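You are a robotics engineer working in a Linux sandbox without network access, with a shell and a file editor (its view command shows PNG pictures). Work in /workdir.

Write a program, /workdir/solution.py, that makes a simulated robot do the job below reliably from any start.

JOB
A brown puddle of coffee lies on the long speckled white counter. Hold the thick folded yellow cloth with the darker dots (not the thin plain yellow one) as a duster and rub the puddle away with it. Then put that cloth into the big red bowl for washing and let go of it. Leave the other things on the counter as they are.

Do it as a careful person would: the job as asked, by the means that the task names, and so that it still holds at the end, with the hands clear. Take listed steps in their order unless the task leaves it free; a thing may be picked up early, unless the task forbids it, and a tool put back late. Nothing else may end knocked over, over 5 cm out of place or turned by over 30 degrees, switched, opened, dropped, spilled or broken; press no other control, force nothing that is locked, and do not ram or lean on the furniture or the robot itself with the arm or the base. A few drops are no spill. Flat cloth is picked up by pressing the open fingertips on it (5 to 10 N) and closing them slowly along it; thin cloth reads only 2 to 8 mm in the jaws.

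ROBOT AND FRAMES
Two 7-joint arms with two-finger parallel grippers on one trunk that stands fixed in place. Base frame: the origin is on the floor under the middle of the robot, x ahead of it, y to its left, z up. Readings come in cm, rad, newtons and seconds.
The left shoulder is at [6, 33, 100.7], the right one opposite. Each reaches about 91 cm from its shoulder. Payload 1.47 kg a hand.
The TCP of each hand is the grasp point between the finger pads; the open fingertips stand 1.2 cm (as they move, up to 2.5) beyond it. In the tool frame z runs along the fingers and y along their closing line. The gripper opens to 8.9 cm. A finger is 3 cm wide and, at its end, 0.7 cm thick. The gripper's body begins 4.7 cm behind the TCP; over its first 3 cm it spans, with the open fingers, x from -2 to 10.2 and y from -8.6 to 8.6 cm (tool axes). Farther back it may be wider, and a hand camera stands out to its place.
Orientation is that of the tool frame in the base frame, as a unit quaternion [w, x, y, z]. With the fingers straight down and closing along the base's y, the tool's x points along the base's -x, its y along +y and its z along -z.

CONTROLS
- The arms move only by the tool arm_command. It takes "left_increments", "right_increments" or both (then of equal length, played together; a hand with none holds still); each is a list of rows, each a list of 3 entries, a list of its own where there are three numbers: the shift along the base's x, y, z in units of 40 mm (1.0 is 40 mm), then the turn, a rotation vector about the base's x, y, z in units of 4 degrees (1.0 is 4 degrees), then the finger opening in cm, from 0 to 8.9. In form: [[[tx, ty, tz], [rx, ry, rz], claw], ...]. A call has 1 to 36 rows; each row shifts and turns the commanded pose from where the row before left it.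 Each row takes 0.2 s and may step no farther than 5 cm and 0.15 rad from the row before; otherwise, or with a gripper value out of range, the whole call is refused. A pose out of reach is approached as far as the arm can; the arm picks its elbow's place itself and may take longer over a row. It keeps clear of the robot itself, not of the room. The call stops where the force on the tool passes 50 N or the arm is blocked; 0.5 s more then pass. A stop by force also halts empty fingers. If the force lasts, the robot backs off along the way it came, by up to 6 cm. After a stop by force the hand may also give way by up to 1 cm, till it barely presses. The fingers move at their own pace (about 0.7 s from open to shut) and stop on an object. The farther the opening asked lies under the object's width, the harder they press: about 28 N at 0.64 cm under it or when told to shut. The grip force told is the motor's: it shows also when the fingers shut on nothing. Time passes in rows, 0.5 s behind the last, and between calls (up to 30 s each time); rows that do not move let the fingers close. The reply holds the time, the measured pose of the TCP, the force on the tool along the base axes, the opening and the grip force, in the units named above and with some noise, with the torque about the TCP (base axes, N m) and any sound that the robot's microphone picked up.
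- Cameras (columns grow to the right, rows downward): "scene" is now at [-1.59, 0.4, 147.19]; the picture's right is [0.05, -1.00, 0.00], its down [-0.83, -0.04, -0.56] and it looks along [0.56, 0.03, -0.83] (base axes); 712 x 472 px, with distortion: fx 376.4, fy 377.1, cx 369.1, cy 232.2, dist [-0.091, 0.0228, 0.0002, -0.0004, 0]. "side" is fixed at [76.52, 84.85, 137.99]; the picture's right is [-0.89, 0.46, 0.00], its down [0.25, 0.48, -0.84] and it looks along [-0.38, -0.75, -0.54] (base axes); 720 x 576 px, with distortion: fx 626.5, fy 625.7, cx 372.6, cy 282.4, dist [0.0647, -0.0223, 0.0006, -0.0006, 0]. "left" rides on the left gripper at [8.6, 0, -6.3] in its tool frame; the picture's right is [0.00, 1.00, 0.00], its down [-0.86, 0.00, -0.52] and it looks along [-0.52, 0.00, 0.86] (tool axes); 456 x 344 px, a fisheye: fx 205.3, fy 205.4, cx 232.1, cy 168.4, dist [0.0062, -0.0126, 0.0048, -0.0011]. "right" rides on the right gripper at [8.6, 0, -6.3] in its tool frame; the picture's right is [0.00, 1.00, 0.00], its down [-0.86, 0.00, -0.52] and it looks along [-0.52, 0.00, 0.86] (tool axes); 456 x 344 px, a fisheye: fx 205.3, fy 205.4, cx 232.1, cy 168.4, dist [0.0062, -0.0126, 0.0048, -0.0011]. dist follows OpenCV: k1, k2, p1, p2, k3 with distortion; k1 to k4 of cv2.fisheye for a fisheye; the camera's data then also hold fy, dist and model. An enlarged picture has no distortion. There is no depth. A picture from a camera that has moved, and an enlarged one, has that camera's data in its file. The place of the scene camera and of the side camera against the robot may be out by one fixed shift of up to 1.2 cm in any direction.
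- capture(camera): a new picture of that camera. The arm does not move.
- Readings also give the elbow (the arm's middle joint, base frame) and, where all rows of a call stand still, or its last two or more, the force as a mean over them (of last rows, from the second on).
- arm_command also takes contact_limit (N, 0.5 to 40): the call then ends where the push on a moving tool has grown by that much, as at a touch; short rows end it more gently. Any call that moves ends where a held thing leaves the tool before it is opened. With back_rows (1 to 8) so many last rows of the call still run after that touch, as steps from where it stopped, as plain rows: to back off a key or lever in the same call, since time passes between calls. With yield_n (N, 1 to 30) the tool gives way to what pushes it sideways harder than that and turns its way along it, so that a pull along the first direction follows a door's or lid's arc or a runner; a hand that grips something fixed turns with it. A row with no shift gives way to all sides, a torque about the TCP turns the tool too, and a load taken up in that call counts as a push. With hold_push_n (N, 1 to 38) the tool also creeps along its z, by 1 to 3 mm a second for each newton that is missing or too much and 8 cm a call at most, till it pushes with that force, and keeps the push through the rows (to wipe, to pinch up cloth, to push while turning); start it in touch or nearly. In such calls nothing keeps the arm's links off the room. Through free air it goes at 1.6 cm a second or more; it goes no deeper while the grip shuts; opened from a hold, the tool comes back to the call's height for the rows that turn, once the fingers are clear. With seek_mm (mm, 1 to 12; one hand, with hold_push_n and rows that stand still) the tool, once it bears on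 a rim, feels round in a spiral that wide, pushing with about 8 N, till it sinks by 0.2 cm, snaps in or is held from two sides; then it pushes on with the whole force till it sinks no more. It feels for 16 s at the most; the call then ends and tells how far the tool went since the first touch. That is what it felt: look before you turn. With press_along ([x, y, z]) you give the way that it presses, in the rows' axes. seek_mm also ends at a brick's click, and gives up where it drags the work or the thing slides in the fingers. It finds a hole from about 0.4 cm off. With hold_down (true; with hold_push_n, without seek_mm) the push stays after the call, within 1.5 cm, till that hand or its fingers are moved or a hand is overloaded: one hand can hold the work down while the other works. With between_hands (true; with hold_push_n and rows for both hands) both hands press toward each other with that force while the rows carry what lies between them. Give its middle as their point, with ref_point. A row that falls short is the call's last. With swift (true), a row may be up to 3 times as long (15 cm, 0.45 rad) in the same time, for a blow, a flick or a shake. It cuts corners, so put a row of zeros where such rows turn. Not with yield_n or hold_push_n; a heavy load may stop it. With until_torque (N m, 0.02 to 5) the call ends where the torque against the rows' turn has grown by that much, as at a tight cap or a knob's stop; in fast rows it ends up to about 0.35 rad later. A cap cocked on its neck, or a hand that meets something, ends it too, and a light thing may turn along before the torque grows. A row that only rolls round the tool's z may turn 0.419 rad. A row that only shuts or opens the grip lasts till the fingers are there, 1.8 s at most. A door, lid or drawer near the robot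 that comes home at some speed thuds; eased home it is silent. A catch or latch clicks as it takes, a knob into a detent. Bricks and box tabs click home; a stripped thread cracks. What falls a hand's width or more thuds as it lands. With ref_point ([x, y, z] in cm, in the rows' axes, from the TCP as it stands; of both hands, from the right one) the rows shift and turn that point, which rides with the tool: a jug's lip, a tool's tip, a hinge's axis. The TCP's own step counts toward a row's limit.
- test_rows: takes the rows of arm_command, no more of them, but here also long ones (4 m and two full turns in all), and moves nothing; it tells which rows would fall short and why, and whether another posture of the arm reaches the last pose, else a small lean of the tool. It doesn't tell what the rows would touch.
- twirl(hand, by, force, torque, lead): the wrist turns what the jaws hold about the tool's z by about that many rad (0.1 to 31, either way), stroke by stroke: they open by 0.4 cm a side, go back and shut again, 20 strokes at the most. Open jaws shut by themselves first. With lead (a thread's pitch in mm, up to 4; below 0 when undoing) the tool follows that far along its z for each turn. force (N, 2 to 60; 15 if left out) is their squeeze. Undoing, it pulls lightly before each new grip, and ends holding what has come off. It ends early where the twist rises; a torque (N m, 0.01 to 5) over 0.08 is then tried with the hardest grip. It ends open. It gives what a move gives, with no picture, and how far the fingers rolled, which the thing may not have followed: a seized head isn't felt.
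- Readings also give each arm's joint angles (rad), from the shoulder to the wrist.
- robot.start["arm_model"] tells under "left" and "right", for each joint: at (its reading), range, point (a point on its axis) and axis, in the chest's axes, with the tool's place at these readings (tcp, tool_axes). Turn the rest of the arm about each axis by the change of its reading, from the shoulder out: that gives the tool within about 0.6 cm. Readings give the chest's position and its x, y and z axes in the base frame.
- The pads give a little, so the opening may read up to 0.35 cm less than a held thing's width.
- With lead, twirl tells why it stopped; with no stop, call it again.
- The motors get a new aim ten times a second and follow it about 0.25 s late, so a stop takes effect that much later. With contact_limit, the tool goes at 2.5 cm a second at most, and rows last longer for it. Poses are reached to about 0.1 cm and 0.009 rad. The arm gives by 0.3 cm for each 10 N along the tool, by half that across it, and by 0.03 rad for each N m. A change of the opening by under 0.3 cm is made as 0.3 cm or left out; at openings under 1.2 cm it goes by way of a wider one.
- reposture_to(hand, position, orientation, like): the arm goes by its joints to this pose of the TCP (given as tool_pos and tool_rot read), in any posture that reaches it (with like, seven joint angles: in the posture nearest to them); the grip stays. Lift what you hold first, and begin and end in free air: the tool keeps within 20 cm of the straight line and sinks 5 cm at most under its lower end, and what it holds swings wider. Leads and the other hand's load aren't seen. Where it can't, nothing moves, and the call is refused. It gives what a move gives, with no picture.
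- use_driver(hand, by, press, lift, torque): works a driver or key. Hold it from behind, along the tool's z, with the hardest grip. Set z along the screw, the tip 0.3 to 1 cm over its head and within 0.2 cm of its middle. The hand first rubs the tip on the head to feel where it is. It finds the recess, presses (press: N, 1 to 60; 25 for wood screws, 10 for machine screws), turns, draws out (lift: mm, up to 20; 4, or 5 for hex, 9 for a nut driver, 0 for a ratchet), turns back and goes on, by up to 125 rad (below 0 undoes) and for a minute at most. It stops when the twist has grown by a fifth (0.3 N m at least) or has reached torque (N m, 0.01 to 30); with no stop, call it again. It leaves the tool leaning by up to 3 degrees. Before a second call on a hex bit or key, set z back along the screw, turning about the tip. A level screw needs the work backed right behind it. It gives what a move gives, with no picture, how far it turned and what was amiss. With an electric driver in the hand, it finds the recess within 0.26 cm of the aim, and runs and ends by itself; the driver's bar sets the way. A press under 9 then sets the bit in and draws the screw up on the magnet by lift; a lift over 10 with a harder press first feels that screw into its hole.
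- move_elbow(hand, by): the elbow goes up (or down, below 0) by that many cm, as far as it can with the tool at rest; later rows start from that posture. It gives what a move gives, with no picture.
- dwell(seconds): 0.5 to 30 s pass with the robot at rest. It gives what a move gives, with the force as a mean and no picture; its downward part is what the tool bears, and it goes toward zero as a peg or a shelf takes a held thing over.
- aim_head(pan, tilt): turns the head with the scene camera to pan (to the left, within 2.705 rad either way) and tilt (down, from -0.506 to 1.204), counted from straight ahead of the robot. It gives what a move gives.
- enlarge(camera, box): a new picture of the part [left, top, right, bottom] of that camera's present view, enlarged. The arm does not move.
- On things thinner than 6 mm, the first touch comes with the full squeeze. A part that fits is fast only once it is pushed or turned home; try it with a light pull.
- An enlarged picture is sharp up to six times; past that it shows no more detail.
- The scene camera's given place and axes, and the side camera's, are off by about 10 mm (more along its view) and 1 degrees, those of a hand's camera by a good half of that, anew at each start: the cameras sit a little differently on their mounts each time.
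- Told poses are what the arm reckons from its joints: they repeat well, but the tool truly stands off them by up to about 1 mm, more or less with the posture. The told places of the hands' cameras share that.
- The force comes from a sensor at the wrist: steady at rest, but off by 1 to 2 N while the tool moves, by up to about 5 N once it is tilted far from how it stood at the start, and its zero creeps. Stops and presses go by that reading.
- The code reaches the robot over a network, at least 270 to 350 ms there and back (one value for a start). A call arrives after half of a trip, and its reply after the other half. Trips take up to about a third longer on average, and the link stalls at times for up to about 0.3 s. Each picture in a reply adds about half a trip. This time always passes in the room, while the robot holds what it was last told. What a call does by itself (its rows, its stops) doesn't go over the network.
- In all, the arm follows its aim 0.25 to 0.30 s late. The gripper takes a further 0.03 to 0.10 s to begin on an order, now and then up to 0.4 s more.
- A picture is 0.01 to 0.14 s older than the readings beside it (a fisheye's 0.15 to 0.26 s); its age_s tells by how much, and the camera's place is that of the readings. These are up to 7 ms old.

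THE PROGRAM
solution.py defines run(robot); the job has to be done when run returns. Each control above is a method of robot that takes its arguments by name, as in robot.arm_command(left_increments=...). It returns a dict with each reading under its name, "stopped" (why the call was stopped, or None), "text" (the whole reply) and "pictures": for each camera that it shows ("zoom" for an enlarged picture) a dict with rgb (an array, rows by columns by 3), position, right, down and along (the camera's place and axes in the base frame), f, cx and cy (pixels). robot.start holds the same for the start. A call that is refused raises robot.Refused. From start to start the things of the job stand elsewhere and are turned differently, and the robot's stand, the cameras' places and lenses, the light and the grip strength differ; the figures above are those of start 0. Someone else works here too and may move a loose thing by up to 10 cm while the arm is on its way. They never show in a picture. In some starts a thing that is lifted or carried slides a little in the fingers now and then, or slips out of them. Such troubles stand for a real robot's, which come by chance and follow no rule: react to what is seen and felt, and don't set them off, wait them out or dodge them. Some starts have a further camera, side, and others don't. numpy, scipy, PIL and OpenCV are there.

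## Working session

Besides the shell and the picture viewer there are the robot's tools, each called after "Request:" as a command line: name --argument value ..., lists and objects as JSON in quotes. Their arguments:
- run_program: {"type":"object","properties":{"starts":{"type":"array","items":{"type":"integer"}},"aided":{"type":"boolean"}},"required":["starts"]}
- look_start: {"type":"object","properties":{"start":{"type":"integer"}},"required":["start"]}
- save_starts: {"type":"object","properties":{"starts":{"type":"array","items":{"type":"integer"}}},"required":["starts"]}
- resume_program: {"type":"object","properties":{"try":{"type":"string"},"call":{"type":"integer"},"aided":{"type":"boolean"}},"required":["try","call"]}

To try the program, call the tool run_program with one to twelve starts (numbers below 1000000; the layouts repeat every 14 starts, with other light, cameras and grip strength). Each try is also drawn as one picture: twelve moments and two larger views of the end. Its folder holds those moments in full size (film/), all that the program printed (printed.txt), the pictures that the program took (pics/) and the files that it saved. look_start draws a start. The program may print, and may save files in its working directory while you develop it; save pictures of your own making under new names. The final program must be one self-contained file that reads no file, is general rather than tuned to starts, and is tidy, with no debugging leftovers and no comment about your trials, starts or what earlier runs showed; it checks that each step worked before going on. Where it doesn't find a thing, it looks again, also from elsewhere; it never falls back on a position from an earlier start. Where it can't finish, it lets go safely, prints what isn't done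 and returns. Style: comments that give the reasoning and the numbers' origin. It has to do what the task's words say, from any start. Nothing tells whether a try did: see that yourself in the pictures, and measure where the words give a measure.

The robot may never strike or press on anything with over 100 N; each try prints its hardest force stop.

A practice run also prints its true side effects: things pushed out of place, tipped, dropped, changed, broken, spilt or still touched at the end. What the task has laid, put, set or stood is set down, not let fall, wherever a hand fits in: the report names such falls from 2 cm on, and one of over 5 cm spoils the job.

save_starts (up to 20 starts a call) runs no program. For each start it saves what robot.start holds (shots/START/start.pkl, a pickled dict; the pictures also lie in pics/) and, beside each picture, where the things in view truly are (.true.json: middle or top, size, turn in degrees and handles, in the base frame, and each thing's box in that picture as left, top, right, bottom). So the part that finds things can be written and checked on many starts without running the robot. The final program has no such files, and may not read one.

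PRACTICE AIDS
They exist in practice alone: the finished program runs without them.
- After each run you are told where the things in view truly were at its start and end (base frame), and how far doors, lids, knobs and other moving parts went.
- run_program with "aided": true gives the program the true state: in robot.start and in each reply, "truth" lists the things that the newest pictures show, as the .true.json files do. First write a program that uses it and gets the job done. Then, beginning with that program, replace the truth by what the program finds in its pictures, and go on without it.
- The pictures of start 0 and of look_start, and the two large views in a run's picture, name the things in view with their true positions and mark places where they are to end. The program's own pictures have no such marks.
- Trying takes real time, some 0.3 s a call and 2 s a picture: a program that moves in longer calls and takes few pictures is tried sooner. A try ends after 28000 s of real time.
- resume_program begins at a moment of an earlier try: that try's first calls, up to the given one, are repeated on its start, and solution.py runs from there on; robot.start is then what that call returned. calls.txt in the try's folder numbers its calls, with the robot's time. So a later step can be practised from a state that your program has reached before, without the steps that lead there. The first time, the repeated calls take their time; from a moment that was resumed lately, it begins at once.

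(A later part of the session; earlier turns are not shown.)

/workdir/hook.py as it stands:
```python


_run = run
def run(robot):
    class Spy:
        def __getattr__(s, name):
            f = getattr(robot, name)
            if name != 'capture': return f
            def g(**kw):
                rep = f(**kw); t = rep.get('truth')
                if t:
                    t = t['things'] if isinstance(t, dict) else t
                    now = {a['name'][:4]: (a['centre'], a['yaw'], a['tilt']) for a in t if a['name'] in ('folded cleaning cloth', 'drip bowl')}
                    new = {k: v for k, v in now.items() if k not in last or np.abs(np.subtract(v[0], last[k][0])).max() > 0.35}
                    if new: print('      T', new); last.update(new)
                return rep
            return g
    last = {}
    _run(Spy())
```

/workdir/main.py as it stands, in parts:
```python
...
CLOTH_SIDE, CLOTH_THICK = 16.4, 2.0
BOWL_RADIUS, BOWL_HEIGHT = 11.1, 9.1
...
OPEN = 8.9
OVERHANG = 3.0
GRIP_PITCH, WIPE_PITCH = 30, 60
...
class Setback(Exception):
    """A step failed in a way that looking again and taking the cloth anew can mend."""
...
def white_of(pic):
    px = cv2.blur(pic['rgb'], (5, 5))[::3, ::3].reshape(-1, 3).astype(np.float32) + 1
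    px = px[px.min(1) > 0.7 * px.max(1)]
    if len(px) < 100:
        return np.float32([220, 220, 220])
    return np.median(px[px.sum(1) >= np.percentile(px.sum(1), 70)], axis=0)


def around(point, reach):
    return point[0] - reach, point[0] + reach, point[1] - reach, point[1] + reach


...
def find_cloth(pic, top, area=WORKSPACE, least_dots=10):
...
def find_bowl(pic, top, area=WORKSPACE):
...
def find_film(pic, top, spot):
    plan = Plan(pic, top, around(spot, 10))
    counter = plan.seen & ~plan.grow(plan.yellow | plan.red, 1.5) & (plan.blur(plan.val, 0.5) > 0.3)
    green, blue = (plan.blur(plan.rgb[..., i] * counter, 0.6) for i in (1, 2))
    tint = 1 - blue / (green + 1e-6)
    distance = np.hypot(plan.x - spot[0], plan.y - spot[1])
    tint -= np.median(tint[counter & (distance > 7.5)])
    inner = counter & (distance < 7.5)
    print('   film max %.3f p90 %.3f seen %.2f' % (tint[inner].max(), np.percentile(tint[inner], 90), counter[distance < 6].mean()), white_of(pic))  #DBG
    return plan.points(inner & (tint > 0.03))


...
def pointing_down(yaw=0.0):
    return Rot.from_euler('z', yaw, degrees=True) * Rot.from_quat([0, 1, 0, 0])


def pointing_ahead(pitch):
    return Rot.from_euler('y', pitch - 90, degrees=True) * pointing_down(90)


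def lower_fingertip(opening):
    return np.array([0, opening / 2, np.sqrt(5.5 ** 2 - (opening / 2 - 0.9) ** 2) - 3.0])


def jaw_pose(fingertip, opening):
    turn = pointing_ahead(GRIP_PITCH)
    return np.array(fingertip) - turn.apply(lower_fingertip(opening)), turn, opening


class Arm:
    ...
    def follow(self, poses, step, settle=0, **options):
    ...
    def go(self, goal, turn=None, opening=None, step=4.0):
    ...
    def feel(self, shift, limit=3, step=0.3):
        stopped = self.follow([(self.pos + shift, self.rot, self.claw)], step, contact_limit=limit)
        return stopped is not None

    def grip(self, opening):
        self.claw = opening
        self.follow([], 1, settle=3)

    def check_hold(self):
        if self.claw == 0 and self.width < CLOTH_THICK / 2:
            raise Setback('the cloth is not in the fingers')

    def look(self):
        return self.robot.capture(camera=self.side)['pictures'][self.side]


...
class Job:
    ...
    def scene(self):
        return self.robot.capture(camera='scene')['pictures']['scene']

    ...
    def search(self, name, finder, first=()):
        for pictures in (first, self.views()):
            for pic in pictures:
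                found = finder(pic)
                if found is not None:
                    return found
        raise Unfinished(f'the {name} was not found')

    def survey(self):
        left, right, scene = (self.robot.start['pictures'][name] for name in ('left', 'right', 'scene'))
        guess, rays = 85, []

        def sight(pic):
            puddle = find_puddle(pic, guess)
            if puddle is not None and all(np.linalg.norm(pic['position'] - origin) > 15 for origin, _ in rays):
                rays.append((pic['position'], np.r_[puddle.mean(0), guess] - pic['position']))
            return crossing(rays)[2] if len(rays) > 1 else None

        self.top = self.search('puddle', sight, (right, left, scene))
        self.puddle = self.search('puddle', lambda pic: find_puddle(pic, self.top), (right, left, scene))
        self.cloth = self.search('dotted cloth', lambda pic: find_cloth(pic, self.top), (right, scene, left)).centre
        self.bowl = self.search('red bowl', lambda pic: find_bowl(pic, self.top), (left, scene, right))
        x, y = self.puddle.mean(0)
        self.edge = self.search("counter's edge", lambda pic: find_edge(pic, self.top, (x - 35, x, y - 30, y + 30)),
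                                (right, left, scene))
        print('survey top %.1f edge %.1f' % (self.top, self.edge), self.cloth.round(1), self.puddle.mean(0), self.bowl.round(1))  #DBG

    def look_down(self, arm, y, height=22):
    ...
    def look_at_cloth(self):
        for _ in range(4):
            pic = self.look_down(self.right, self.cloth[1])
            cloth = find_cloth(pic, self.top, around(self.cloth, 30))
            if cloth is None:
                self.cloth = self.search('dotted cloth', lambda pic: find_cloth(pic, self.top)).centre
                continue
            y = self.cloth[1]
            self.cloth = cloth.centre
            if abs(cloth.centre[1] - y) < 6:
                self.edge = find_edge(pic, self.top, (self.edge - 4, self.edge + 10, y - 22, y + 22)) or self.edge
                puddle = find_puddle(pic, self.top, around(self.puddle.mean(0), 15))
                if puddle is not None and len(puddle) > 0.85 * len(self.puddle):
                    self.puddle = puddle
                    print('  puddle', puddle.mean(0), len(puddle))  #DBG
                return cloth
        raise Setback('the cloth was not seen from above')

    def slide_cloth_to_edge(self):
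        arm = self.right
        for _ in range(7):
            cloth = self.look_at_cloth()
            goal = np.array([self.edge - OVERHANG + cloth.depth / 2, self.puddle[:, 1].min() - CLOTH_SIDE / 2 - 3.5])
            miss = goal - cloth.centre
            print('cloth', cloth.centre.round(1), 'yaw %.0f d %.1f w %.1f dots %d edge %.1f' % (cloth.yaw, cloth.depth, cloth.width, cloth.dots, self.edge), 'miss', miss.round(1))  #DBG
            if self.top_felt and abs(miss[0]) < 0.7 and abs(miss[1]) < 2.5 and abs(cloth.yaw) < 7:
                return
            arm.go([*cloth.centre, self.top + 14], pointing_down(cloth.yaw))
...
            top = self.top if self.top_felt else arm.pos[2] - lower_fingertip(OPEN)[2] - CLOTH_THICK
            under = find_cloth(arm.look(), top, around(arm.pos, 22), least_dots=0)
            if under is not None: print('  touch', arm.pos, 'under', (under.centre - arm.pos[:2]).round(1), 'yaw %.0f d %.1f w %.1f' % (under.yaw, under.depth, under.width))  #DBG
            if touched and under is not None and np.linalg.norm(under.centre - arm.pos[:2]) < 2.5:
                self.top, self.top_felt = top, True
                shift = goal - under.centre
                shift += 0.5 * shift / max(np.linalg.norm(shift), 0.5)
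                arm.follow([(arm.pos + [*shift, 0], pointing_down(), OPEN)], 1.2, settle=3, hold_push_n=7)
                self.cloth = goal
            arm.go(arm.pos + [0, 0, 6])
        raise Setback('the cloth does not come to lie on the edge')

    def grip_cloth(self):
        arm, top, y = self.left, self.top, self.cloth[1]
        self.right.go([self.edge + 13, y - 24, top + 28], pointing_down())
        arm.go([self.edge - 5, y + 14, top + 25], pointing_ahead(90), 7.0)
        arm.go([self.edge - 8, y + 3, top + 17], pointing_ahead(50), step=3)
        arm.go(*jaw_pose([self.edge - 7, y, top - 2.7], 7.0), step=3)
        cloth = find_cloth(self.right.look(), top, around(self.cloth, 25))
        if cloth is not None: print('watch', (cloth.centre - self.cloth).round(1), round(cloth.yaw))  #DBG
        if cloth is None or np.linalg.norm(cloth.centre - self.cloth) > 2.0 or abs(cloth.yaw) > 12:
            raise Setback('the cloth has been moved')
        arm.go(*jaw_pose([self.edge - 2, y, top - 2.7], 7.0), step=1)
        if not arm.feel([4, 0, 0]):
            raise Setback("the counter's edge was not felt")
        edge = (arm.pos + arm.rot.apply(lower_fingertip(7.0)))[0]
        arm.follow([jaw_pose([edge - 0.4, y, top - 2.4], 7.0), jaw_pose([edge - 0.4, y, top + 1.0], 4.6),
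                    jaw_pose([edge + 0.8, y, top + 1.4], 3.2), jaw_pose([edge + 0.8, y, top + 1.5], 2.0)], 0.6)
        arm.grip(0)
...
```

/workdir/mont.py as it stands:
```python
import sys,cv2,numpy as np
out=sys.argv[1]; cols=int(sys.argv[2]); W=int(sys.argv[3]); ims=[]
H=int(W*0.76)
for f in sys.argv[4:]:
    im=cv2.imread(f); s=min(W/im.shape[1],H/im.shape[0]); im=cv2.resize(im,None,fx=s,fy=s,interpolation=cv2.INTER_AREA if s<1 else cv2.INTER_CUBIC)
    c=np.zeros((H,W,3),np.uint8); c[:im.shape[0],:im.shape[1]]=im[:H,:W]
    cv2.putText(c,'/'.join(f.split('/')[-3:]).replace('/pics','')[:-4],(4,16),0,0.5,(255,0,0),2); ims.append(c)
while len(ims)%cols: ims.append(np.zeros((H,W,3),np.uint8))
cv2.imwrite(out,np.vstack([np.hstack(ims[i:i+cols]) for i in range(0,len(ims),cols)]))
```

Request:
run_program --starts '[1,3,6]' --aided true

```text
start 1: the program ran to its end; ended at 136 s after 66 calls; force stops 0; side effects: none; picture: runs/010_start1/film.png
truly, at the start (base frame, cm): folded cleaning cloth middle [52.3, -37.0, 81.0], turned -56.0 degrees; drip bowl middle [50.6, 39.3, 84.5], turned -78.0 degrees
truly, at the end (base frame, cm): folded cleaning cloth middle [50.9, 39.1, 85.4], turned -90.0 degrees; drip bowl middle [50.6, 39.3, 84.5], turned -78.0 degrees; comb middle [71.0, -46.5, 80.2], turned -92.0 degrees; bangle middle [72.0, -28.8, 80.8], turned 180.0 degrees; toothbrush middle [77.8, -39.6, 80.8], turned -88.0 degrees; wax warmer dial middle [83.4, -57.0, 84.5], turned to -0.0 degrees (shut 0.0, open 180.0); ultraviolet steriliser start button middle [87.9, -37.5, 83.3], slid to -0.0 (shut 0.0, open 0.3); folded glasses middle [74.0, -18.0, 82.1], turned -100.0 degrees; nail polish cap middle [72.0, 52.0, 85.9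], turned -85.0 degrees; wax pot handle middle [79.7, -68.5, 85.6], turned to -90.0 degrees (shut -90.0, open 90.0); wax pot middle [74.5, -68.5, 83.1], turned -90.0 degrees; powder compact lid middle [72.0, 29.5, 81.5], turned to -0.0 degrees (shut 0.0, open 115.0); nail polish bottle middle [72.0, 52.0, 82.1], turned -85.0 degrees; ultraviolet steriliser lid middle [95.7, -34.0, 86.3], turned to -0.0 degrees (shut 0.0, open 105.0); powder compact middle [72.0, 29.5, 80.5], turned -100.0 degrees; ultrasonic cleaner start button middle [85.3, -14.5, 85.5], slid to -0.0 (shut 0.0, open 0.3)
truly, parts that move: wax warmer dial turns from 0 (shut) to 180 (open) degrees: -0 at the start, -0 to -0 on the way, -0 at the end; ultrasonic cleaner start button slides from 0 (shut) to 3 (open) mm: -0 at the start, -0 to -0 on the way, -0 at the end; counter top right drawer slides from 0 (shut) to 550 (open) mm: 0 at the start, 0 to 0 on the way, 0 at the end; wax pot handle turns from -90 (shut) to 90 (open) degrees: -90 at the start, -90 to -90 on the way, -90 at the end; ultraviolet steriliser lid turns from 0 (shut) to 105 (open) degrees: -0 at the start, -0 to -0 on the way, -0 at the end; counter top middle drawer slides from 0 (shut) to 550 (open) mm: 0 at the start, 0 to 0 on the way, 0 at the end; electric toothbrush button slides from 0 (shut) to 3 (open) mm: -0 at the start, -0 to -0 on the way, -0 at the end; ultraviolet steriliser start button slides from 0 (shut) to 3 (open) mm: -0 at the start, -0 to -0 on the way, -0 at the end
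survey top 77.9 edge 40.1 [ 51.6 -37.2] [55.007    -1.484438] [51. 41.]
      T {'fold': ([52.3, -37.0, 81.0], -56.0, 0), 'drip': ([50.6, 39.3, 84.5], -78.0, 0)}
  puddle [54.880142   0.2813766] 1419
cloth [ 51.7 -36.8] yaw 33 d 17.0 w 16.6 dots 26 edge 40.0 miss [-6.2 21.3]
  touch [ 51.71 -36.78  83.26] under [-1.3 -1. ] yaw 34 d 13.8 w 14.1
      T {'fold': ([47.2, -15.8, 81.0], -91.0, 0)}
  puddle [54.024582  -2.1395776] 1318
cloth [ 46.1 -15.3] yaw -2 d 15.8 w 15.2 dots 25 edge 40.3 miss [-0.8 -2.5]
  touch [ 46.06 -15.38  83.24] under [-0.8 -0.2] yaw 1 d 13.8 w 15.0
      T {'fold': ([47.3, -18.0, 81.0], -89.0, 0)}
  puddle [54.004375  -2.2075183] 1300
cloth [ 46.1 -17.7] yaw 0 d 15.8 w 15.0 dots 26 edge 40.2 miss [-1.  -0.1]
  touch [ 46.16 -17.75  83.26] under [-0.8 -0.3] yaw 4 d 13.8 w 15.2
      T {'fold': ([46.9, -17.7, 81.0], -90.0, 0)}
  puddle [53.99743   -2.2173018] 1301
cloth [ 45.8 -17.2] yaw 0 d 15.8 w 15.2 dots 26 edge 40.3 miss [-0.6 -0.7]
watch [ 0.1 -1.2] 0
edge felt 41.09 seen 40.31 width 2.05
      T {'fold': ([52.8, -17.7, 83.1], -90.0, 0)}
bowl [51. 41.] None
   film max 0.056 p90 0.043 seen 0.98 [252. 248. 242.]
   film max 0.050 p90 0.038 seen 0.97 [228. 221. 215.]
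lane 1.5 [ 47.37 -17.22  85.59] 2.01 1475
   film max 0.031 p90 0.021 seen 0.98 [222. 215. 210.]
   film max 0.029 p90 0.020 seen 0.97 [214. 207. 202.]
lane 1.5 [ 47.37 -17.25  85.59] 2.01 0
      T {'fold': ([51.4, -17.7, 83.1], -90.0, 0)}
   film max 0.016 p90 0.010 seen 0.98 [216. 209. 204.]
   film max 0.015 p90 0.009 seen 0.97 [218. 212. 206.]
lane 0 [ 45.8  -17.27  85.62] 2.01 0
      T {'fold': ([49.9, -17.7, 83.1], -90.0, 0)}
   film max 0.015 p90 0.009 seen 0.97 [233. 226. 220.]
   film max 0.016 p90 0.008 seen 0.97 [241. 233. 228.]
lane -1.5 [ 44.32 -17.23  85.6 ] 2.01 0
   film max 0.016 p90 0.009 seen 0.97 [227. 220. 215.]
   film max 0.014 p90 0.009 seen 0.97 [215. 209. 204.]
lane -1.5 [ 44.3 -17.2  85.6] 2.01 0
      T {'fold': ([47.1, 40.4, 101.2], -90.0, 72)}
bowl [51. 41.] [50.  39.6]
      T {'fold': ([46.1, 39.1, 101.1], -90.0, 71)}
bowl [50.  39.6] [49.8 39.6]
      T {'fold': ([51.0, 39.1, 85.3], -90.0, 9)}
down [45.24 39.58 90.57] None
end [49. 39.] [49.5        38.90000153] 8.944271909997537

start 3: the program ran to its end; ended at 108 s after 48 calls; force stops 0; side effects: none; picture: runs/010_start3/film.png
truly, at the start (base frame, cm): folded cleaning cloth middle [49.3, -20.3, 81.0], turned -48.0 degrees; drip bowl middle [49.7, 36.6, 84.5], turned -3.0 degrees; fabric plasters box middle [65.1, -6.9, 85.0], turned -89.0 degrees; worn toothbrush head middle [70.8, 13.0, 99.2], turned -90.0 degrees; measuring jug middle [67.4, 0.3, 85.8], turned 20.0 degrees; folded glasses middle [69.0, -18.0, 82.1], turned -100.0 degrees; electric toothbrush button middle [69.3, 13.0, 89.0], slid to -0.0 (shut 0.0, open 0.3)
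truly, at the end (base frame, cm): folded cleaning cloth middle [50.0, 36.9, 84.4], turned -89.0 degrees; drip bowl middle [50.0, 37.0, 84.5], turned -7.0 degrees; comb middle [66.0, -46.5, 80.2], turned -92.0 degrees; toothbrush middle [72.8, -39.5, 80.8], turned -88.0 degrees; bangle middle [67.0, -28.8, 80.8], turned -180.0 degrees; wax warmer dial middle [78.4, -57.0, 84.5], turned to -0.0 degrees (shut 0.0, open 180.0); nail polish cap middle [67.0, 52.0, 85.9], turned -85.0 degrees; ultraviolet steriliser start button middle [82.9, -37.5, 83.3], slid to -0.0 (shut 0.0, open 0.3); powder compact lid middle [67.0, 29.5, 81.5], turned to -0.0 degrees (shut 0.0, open 115.0); folded glasses middle [69.0, -18.0, 82.1], turned -100.0 degrees; worn toothbrush head middle [70.8, 13.0, 99.2], turned -90.0 degrees; powder compact middle [67.0, 29.5, 80.5], turned -100.0 degrees; nail polish bottle middle [67.0, 52.0, 82.1], turned -85.0 degrees; wax pot handle middle [74.7, -68.5, 85.6], turned to -90.0 degrees (shut -90.0, open 90.0); rechargeable battery middle [71.5, 25.0, 82.4], turned -90.0 degrees; rechargeable battery middle [68.5, 20.0, 82.4], turned -90.0 degrees
truly, parts that move: electric toothbrush button slides from 0 (shut) to 3 (open) mm: -0 at the start, -0 to -0 on the way, -0 at the end; ultrasonic cleaner start button slides from 0 (shut) to 3 (open) mm: -0 at the start, -0 to -0 on the way, -0 at the end; ultraviolet steriliser start button slides from 0 (shut) to 3 (open) mm: -0 at the start, -0 to -0 on the way, -0 at the end; counter top middle drawer slides from 0 (shut) to 550 (open) mm: 0 at the start, 0 to 0 on the way, 0 at the end; ultrasonic cleaner lid turns from 0 (shut) to 105 (open) degrees: -0 at the start, -0 to -0 on the way, -0 at the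 end; wax warmer dial turns from 0 (shut) to 180 (open) degrees: -0 at the start, -0 to -0 on the way, -0 at the end; wax pot handle turns from -90 (shut) to 90 (open) degrees: -90 at the start, -90 to -90 on the way, -90 at the end; ultraviolet steriliser lid turns from 0 (shut) to 105 (open) degrees: -0 at the start, -0 to -0 on the way, -0 at the end
survey top 79.1 edge 35.2 [ 49.1 -20.3] [50.34651   -1.9766202] [50.2 36.6]
      T {'fold': ([49.3, -20.3, 81.0], -48.0, 0), 'drip': ([49.7, 36.6, 84.5], -3.0, 0)}
  puddle [50.45901   -1.1517968] 1583
cloth [ 49.3 -20.5] yaw 41 d 16.8 w 16.4 dots 25 edge 35.7 miss [-8.1  3.2]
  touch [ 49.35 -20.59  83.26] under [-0.6  0.1] yaw 43 d 15.7 w 15.7
      T {'fold': ([41.7, -17.5, 81.0], -88.0, 0)}
  puddle [49.897926  -1.9522164] 1466
cloth [ 41.2 -17.4] yaw 1 d 16.6 w 15.7 dots 27 edge 35.6 miss [-0.2 -0.5]
watch [ 0.2 -0.5] 2
edge felt 36.01 seen 35.65 width 1.99
      T {'fold': ([48.7, -17.5, 83.1], -90.0, 0)}
bowl [50.2 36.6] None
   film max 0.060 p90 0.044 seen 0.94 [245. 232. 224.]
   film max 0.054 p90 0.042 seen 0.93 [239. 224. 217.]
lane 1.5 [ 43.31 -17.34  85.68] 1.99 1711
   film max 0.033 p90 0.022 seen 0.93 [252. 244. 237.]
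   film max 0.032 p90 0.023 seen 0.92 [235. 220. 213.]
lane 1.5 [ 43.12 -17.24  85.67] 1.99 20
      T {'fold': ([47.4, -17.5, 83.1], -89.0, 0)}
   film max 0.022 p90 0.011 seen 0.93 [232. 218. 211.]
   film max 0.015 p90 0.010 seen 0.93 [229. 215. 208.]
lane 0 [ 41.81 -17.23  85.67] 1.99 0
      T {'fold': ([45.7, -17.5, 83.1], -89.0, 0)}
   film max 0.019 p90 0.011 seen 0.93 [242. 228. 220.]
   film max 0.017 p90 0.011 seen 0.92 [234. 220. 212.]
lane -1.5 [ 40.1  -17.24  85.66] 1.99 0
   film max 0.016 p90 0.010 seen 0.93 [249. 238. 230.]
   film max 0.015 p90 0.011 seen 0.93 [250. 240. 232.]
lane -1.5 [ 40.28 -17.28  85.66] 1.99 0
      T {'fold': ([46.8, 36.5, 99.8], -90.0, 71)}
bowl [50.2 36.6] [50.2 37.2]
      T {'fold': ([50.0, 36.9, 86.2], -89.0, 21), 'drip': ([50.0, 37.0, 84.5], -7.0, 0)}
down [45.72 37.26 94.5 ] [50.8 37.4]
      T {'fold': ([50.0, 36.9, 84.4], -89.0, 21)}
end [50.6 37.2] [49.69999695 37.29999924] 8.160882445473712

start 6: the program ran to its end; ended at 122 s after 56 calls; force stops 0; side effects: none; picture: runs/010_start6/film.png
truly, at the start (base frame, cm): folded cleaning cloth middle [50.6, -48.3, 81.0], turned 162.0 degrees; drip bowl middle [53.0, 21.0, 84.5], turned -8.0 degrees; worn toothbrush head middle [75.8, 8.0, 99.2], turned -90.0 degrees; electric toothbrush button middle [74.3, 8.0, 89.0], slid to -0.0 (shut 0.0, open 0.3); fabric plasters box middle [70.1, -11.9, 85.0], turned -89.0 degrees; electric toothbrush middle [76.0, 8.0, 87.8], turned -90.0 degrees; measuring jug middle [72.4, -4.8, 85.8], turned 20.0 degrees; folded glasses middle [74.0, -23.0, 82.1], turned -100.0 degrees
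truly, at the end (base frame, cm): folded cleaning cloth middle [51.4, 20.9, 85.9], turned 180.0 degrees; drip bowl middle [53.0, 20.9, 84.5], turned -8.0 degrees; comb middle [71.0, -51.5, 80.2], turned -92.0 degrees; toothbrush middle [77.8, -44.6, 80.8], turned -88.0 degrees; bangle middle [72.0, -33.8, 80.8], turned 180.0 degrees; worn toothbrush head middle [75.8, 8.0, 99.2], turned -90.0 degrees; wax warmer dial middle [83.4, -62.0, 84.5], turned to -0.0 degrees (shut 0.0, open 180.0); electric toothbrush button middle [74.3, 8.0, 89.0], slid to -0.0 (shut 0.0, open 0.3); folded glasses middle [74.0, -23.0, 82.1], turned -100.0 degrees; powder compact lid middle [72.0, 24.5, 81.5], turned to -0.0 degrees (shut 0.0, open 115.0); rechargeable battery middle [73.5, 15.0, 82.4], turned -90.0 degrees; powder compact middle [72.0, 24.5, 80.5], turned -100.0 degrees; electric toothbrush middle [76.0, 8.0, 87.8], turned -90.0 degrees; wax pot handle middle [79.7, -73.5, 85.6], turned to -90.0 degrees (shut -90.0, open 90.0); rechargeable battery middle [76.5, 20.0, 82.4], turned -90.0 degrees; wax pot middle [74.5, -73.5, 83.1], turned -90.0 degrees
truly, parts that move: electric toothbrush button slides from 0 (shut) to 3 (open) mm: -0 at the start, -0 to -0 on the way, -0 at the end; wax warmer dial turns from 0 (shut) to 180 (open) degrees: -0 at the start, -0 to -0 on the way, -0 at the end; wax pot handle turns from -90 (shut) to 90 (open) degrees: -90 at the start, -90 to -90 on the way, -90 at the end; counter top right drawer slides from 0 (shut) to 550 (open) mm: 0 at the start, 0 to 0 on the way, 0 at the end; counter top middle drawer slides from 0 (shut) to 550 (open) mm: 0 at the start, 0 to 0 on the way, 0 at the end; ultrasonic cleaner start button slides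 from 0 (shut) to 3 (open) mm: -0 at the start, -0 to -0 on the way, -0 at the end; ultraviolet steriliser lid turns from 0 (shut) to 105 (open) degrees: -0 at the start, -0 to -0 on the way, -0 at the end; powder compact lid turns from 0 (shut) to 115 (open) degrees: -0 at the start, -0 to -0 on the way, -0 at the end
survey top 80.1 edge 39.9 [ 50.1 -47.2] [54.589123  -7.4730434] [53.  21.4]
      T {'fold': ([50.6, -48.3, 81.0], 162.0, 0), 'drip': ([53.0, 21.0, 84.5], -8.0, 0)}
  puddle [54.718254  -7.8786826] 1335
cloth [ 50.3 -48.2] yaw -18 d 15.1 w 15.6 dots 22 edge 41.2 miss [-4.5 24.6]
  touch [ 50.33 -48.12  83.3 ] under [-0.7  0.1] yaw -17 d 13.5 w 13.3
      T {'fold': ([47.1, -24.5, 81.0], 176.0, 0)}
  puddle [54.867702  -7.4741054] 1368
cloth [ 47.1 -24.4] yaw -4 d 15.2 w 15.8 dots 24 edge 41.3 miss [-1.2  1. ]
  touch [ 47.08 -24.32  83.32] under [-0.3 -0.7] yaw -3 d 14.9 w 14.6
      T {'fold': ([46.1, -22.6, 81.0], 180.0, 0)}
  puddle [54.900692  -7.5167904] 1366
cloth [ 46.1 -22.7] yaw 0 d 15.2 w 15.8 dots 23 edge 41.2 miss [-0.3 -0.7]
watch [ 0.  -1.2] 0
edge felt 41.10 seen 41.19 width 2.08
      T {'fold': ([54.6, -22.7, 82.9], 180.0, 0)}
bowl [53.  21.4] None
   film max 0.064 p90 0.046 seen 0.96 [251. 249. 245.]
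   film max 0.067 p90 0.053 seen 0.96 [251. 248. 243.]
lane 1.5 [ 48.31 -22.67  85.44] 2.04 1855
   film max 0.036 p90 0.026 seen 0.96 [250. 247. 242.]
   film max 0.036 p90 0.027 seen 0.96 [245. 241. 235.]
lane 1.5 [ 48.18 -22.66  85.46] 2.04 241
      T {'fold': ([53.2, -22.7, 82.8], -180.0, 0)}
   film max 0.019 p90 0.011 seen 0.95 [252. 251. 248.]
   film max 0.019 p90 0.011 seen 0.95 [240. 235. 229.]
lane 0 [ 46.65 -22.64  85.46] 2.0 0
      T {'fold': ([51.7, -22.7, 82.8], -180.0, 0)}
   film max 0.013 p90 0.005 seen 0.96 [249. 246. 241.]
   film max 0.013 p90 0.007 seen 0.95 [250. 247. 243.]
lane -1.5 [ 45.18 -22.7   85.42] 2.0 0
   film max 0.007 p90 0.002 seen 0.95 [253. 252. 249.]
   film max 0.012 p90 0.005 seen 0.95 [251. 249. 244.]
lane -1.5 [ 45.21 -22.62  85.44] 2.0 0
      T {'fold': ([49.3, 21.5, 102.3], -176.0, 82)}
bowl [53.  21.4] [52.6 20.8]
      T {'fold': ([51.7, 20.7, 85.7], 180.0, 4)}
down [48.08 20.83 90.65] [53.2 20.6]
end [52.4 20.6] [50.19999313 21.29999924] 10.941663883746976
```

```bash
cd /workdir; for s in 1 3 6; do ls runs/010_start$s/pics/*scene.png | tail -1; ls runs/010_start$s/pics/*_right.png | sed -n 3p;  ls runs/010_start$s/pics/*_right.png | tail -1; ls runs/010_start$s/pics/*_left.png | tail -2; done > v/l.txt; python3 mont.py v/a.png 5 400 $(cat v/l.txt)
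```

```text
(no output)
```

View /workdir/v/a.png

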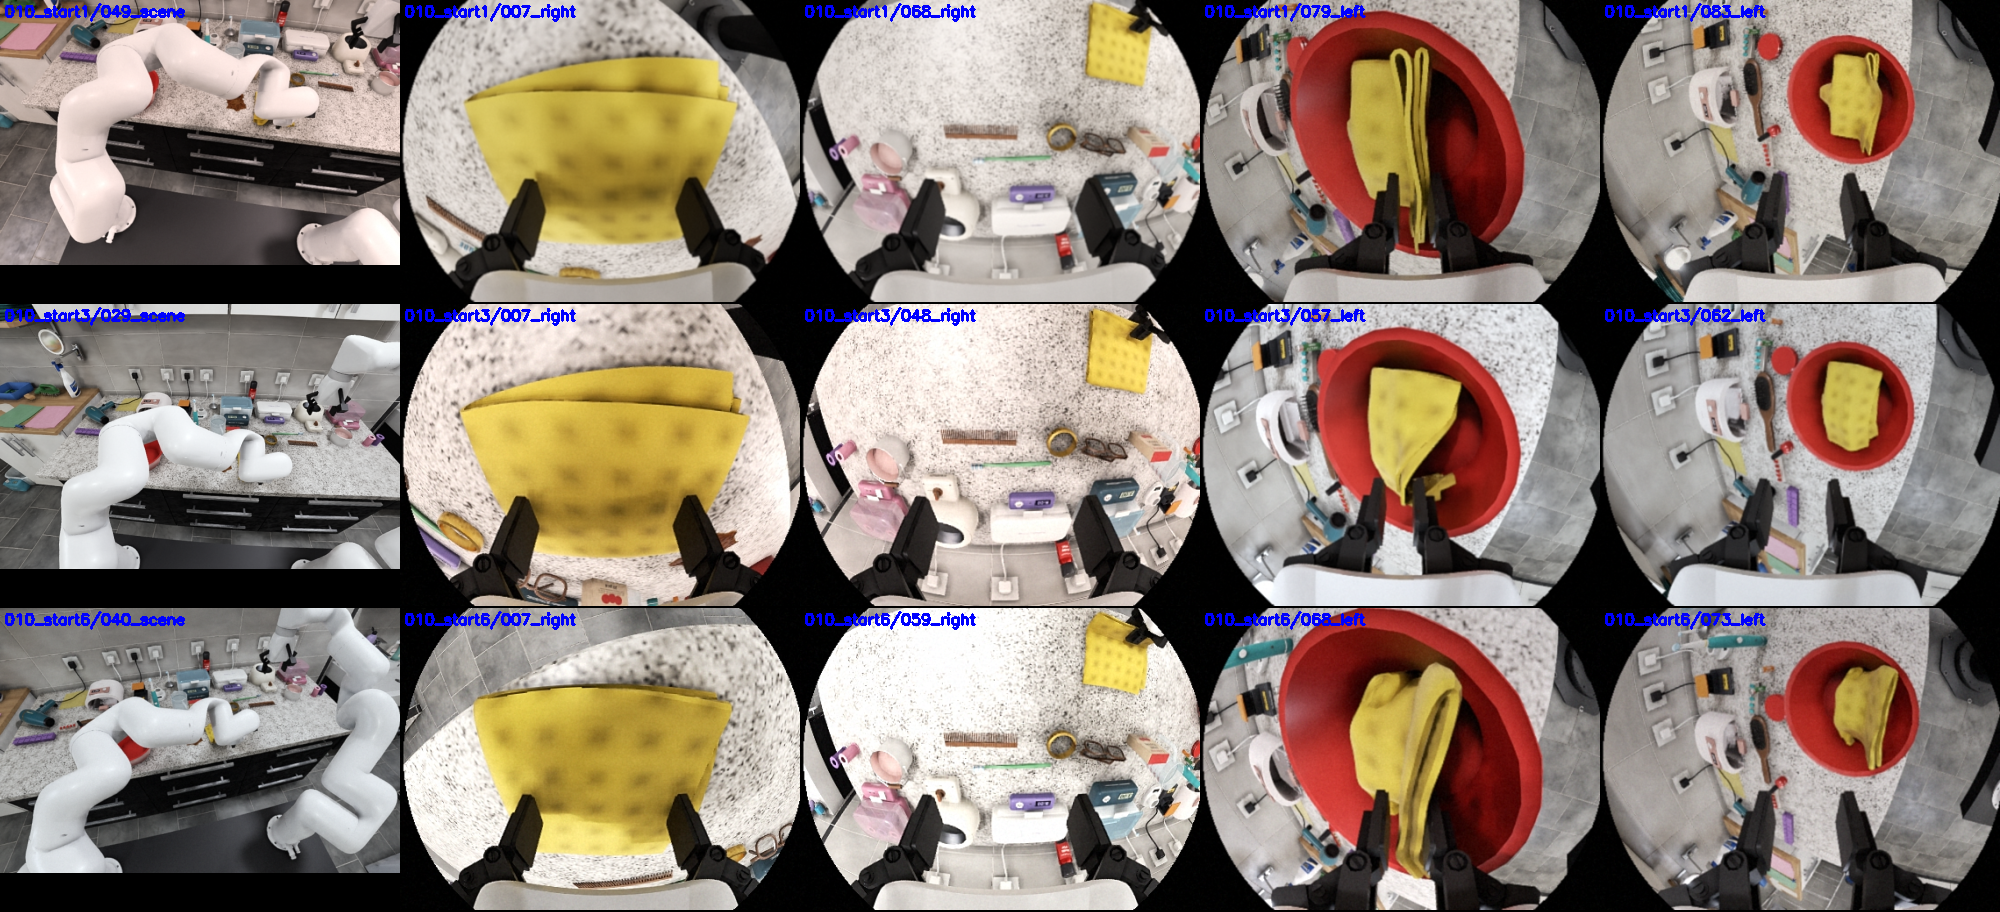

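```bash
cd /workdir; python3 - <<'EOF'
s=open('main.py').read()
i=s.index("    def slide_cloth_to_edge(self):")
s=s[:i]+'''    def slide_cloth_to_edge(self):
        arm = self.right
        for _ in range(7):
            cloth = self.look_at_cloth()
            goal = np.array([self.edge - OVERHANG + cloth.depth / 2, self.puddle[:, 1].min() - CLOTH_SIDE / 2 - 3.5])
            miss = goal - cloth.centre
            print('cloth', cloth.centre.round(1), 'yaw %.0f d %.1f w %.1f n %d edge %.1f' % (cloth.yaw, cloth.depth, cloth.width, cloth.dots, self.edge), 'miss', miss.round(1))  #DBG
            if self.top_felt and abs(miss[0]) < 0.7 and abs(miss[1]) < 3 and abs(cloth.yaw) < 7:
                return
            arm.go([*cloth.centre, self.top + 14], pointing_down(cloth.yaw))
            arm.go([*cloth.centre, self.top + (4.5 if self.top_felt else 8.5)])
            touched = arm.feel([0, 0, -3 if self.top_felt else -10])
            top = self.top if self.top_felt else arm.pos[2] - lower_fingertip(OPEN)[2] - CLOTH_THICK
            under = find_cloth(arm.look(), top, around(arm.pos, 22), least_dots=0)
            if under is not None: print('  touch %.1f' % arm.pos[2], (under.centre - arm.pos[:2]).round(1))  #DBG
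            if touched and under is not None and np.linalg.norm(under.centre - arm.pos[:2]) < 2.8:
                if self.top_felt:
                    miss += 0.5 * miss / max(np.linalg.norm(miss), 0.5)
                else:
                    miss[0] += 0.0
                self.top, self.top_felt = top, True
                arm.follow([(arm.pos + [*miss, 0], pointing_down(), OPEN)], 1.2, settle=3, hold_push_n=7)
                self.cloth = goal
            arm.go(arm.pos + [0, 0, 6])
        raise Setback('the cloth does not come to lie on the edge')

    def grip_cloth(self):
        arm, top, y = self.left, self.top, self.cloth[1]
        bowl = find_bowl(arm.look(), top)
        self.bowl = self.bowl if bowl is None else bowl
        self.right.go([self.edge + 23, y - 22, top + 28], pointing_down(25))
        before = find_cloth(self.right.look(), top, around(self.cloth, 25), least_dots=0)
        arm.go([self.edge - 5, y + 14, top + 25], pointing_ahead(90), 7.0)
        arm.go([self.edge - 8, y + 3, top + 17], pointing_ahead(50), step=3)
        arm.go(*jaw_pose([self.edge - 7, y, top - 2.7], 7.0), step=3)
        cloth = find_cloth(self.right.look(), top, around(self.cloth, 25), least_dots=0)
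        if cloth is not None: print('watch', (before.centre - self.cloth).round(1), (cloth.centre - before.centre).round(1), round(cloth.yaw))  #DBG
        if cloth is None or np.linalg.norm(cloth.centre - self.cloth) > 2.5 or abs(cloth.yaw) > 12:
            raise Setback('the cloth has been moved')
        arm.go(*jaw_pose([self.edge - 2, y, top - 2.7], 7.0), step=1)
        if not arm.feel([4, 0, 0]):
            raise Setback("the counter's edge was not felt")
        edge = (arm.pos + arm.rot.apply(lower_fingertip(7.0)))[0]
        arm.follow([jaw_pose([edge - 0.4, y, top - 2.4], 7.0), jaw_pose([edge - 0.4, y, top + 1.0], 4.6),
                    jaw_pose([edge + 0.8, y, top + 1.4], 3.2), jaw_pose([edge + 0.8, y, top + 1.5], 2.0)], 0.6)
        arm.grip(0)
        print('edge felt %.2f width %.2f' % (edge, arm.width))  #DBG
        arm.check_hold()

    def wipe(self):
        arm, top = self.left, self.top
        spot = self.puddle.mean(0)
        start = arm.pos[1]
        arm.go([spot[0] - 8.2 + 1.5, start, top + 6.2], pointing_ahead(WIPE_PITCH), step=0.8)
        arm.feel([0, 0, -3])
        end = min(spot[1] + 5, self.bowl[1] - 20)
        for lane in (1.5, 1.5, 0, -1.5, -1.5):
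            x, z = spot[0] - 8.2 + lane, arm.pos[2]
            arm.follow([([x, end, z], arm.rot, 0), ([x, start, z], arm.rot, 0)], 1.5, settle=2,
                       hold_push_n=6, press_along=[0, 0, -1])
            arm.check_hold()
        film = find_film(self.right.look(), top, spot)
        self.wiped = True

    def put_in_bowl(self):
        arm, top = self.left, self.top
        carry = top + BOWL_HEIGHT + 20.5
        arm.go([self.edge + 12, arm.pos[1], carry], pointing_ahead(WIPE_PITCH), step=2)
        for _ in range(4):
            aim = self.bowl
            arm.go([aim[0] - 4.5, aim[1], carry], step=2.5)
            self.bowl = self.search('red bowl', lambda pic: find_bowl(pic, top), [arm.look()])
            print('bowl', aim.round(1), self.bowl.round(1))  #DBG
            if np.linalg.norm(self.bowl - aim) < 1.2:
                break
        arm.go([self.bowl[0] - 4.5, self.bowl[1], carry - 8], step=1.5)
        arm.feel([0, 0, top + BOWL_HEIGHT + 1.5 - arm.pos[2]], limit=6, step=0.5)
        print('down', arm.pos, arm.width)  #DBG
        arm.check_hold()
        arm.grip(4.0)
        arm.go(arm.pos + [-4, 0, 12], step=1.5)
        arm.go([self.bowl[0] - 4.5, self.bowl[1], carry])
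        pic = arm.look()
        bowl, cloth = find_bowl(pic, top), find_cloth(pic, top + 5, least_dots=0)
        print('end', bowl, cloth.centre.round(1), np.linalg.norm(cloth.points - bowl, axis=1).max().round(1))  #DBG
        self.placed = True

    def back_off(self):
        arm = self.left
        if arm.claw == 0:
            arm.grip(7.0)
        if arm.pos[2] < self.top + 5:
            arm.go([self.edge - 8, *arm.pos[1:]], step=1.5)
        arm.go([*arm.pos[:2], max(arm.pos[2], self.top + 25)], pointing_ahead(90) if arm.pos[2] < arm.home[2] - 1 else None, step=3)
        arm.go(arm.home, pointing_down(), OPEN)


def run(robot):
    job = Job(robot)
    job.survey()
    for _ in range(3):
        try:
            job.slide_cloth_to_edge()
            job.grip_cloth()
            if not job.wiped:
                job.wipe()
            job.put_in_bowl()
            return
        except Setback as why:
            print('SETBACK', why, job.left.pos, job.left.width)
            job.back_off()
            job.scene(); job.left.look()  #DBG
            if 'fingers' in str(why): return  #DBG
'''
s=s.replace("""                    print('  puddle', puddle.mean(0), len(puddle))  #DBG
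""","")
s=s.replace("if puddle is not None and len(puddle) > 0.85 * len(self.puddle):","if puddle is not None and len(puddle) > 0.75 * len(self.puddle):")
s=s.replace("        print('survey top %.1f edge %.1f' % (self.top, self.edge), self.cloth.round(1), self.puddle.mean(0), self.bowl.round(1))  #DBG\n","")
s=s.replace(", white_of(pic))  #DBG",")  #DBG")
open('main.py','w').write(s)
EOF
cat main.py hook.py > solution.py
```

```text
(no output)
```

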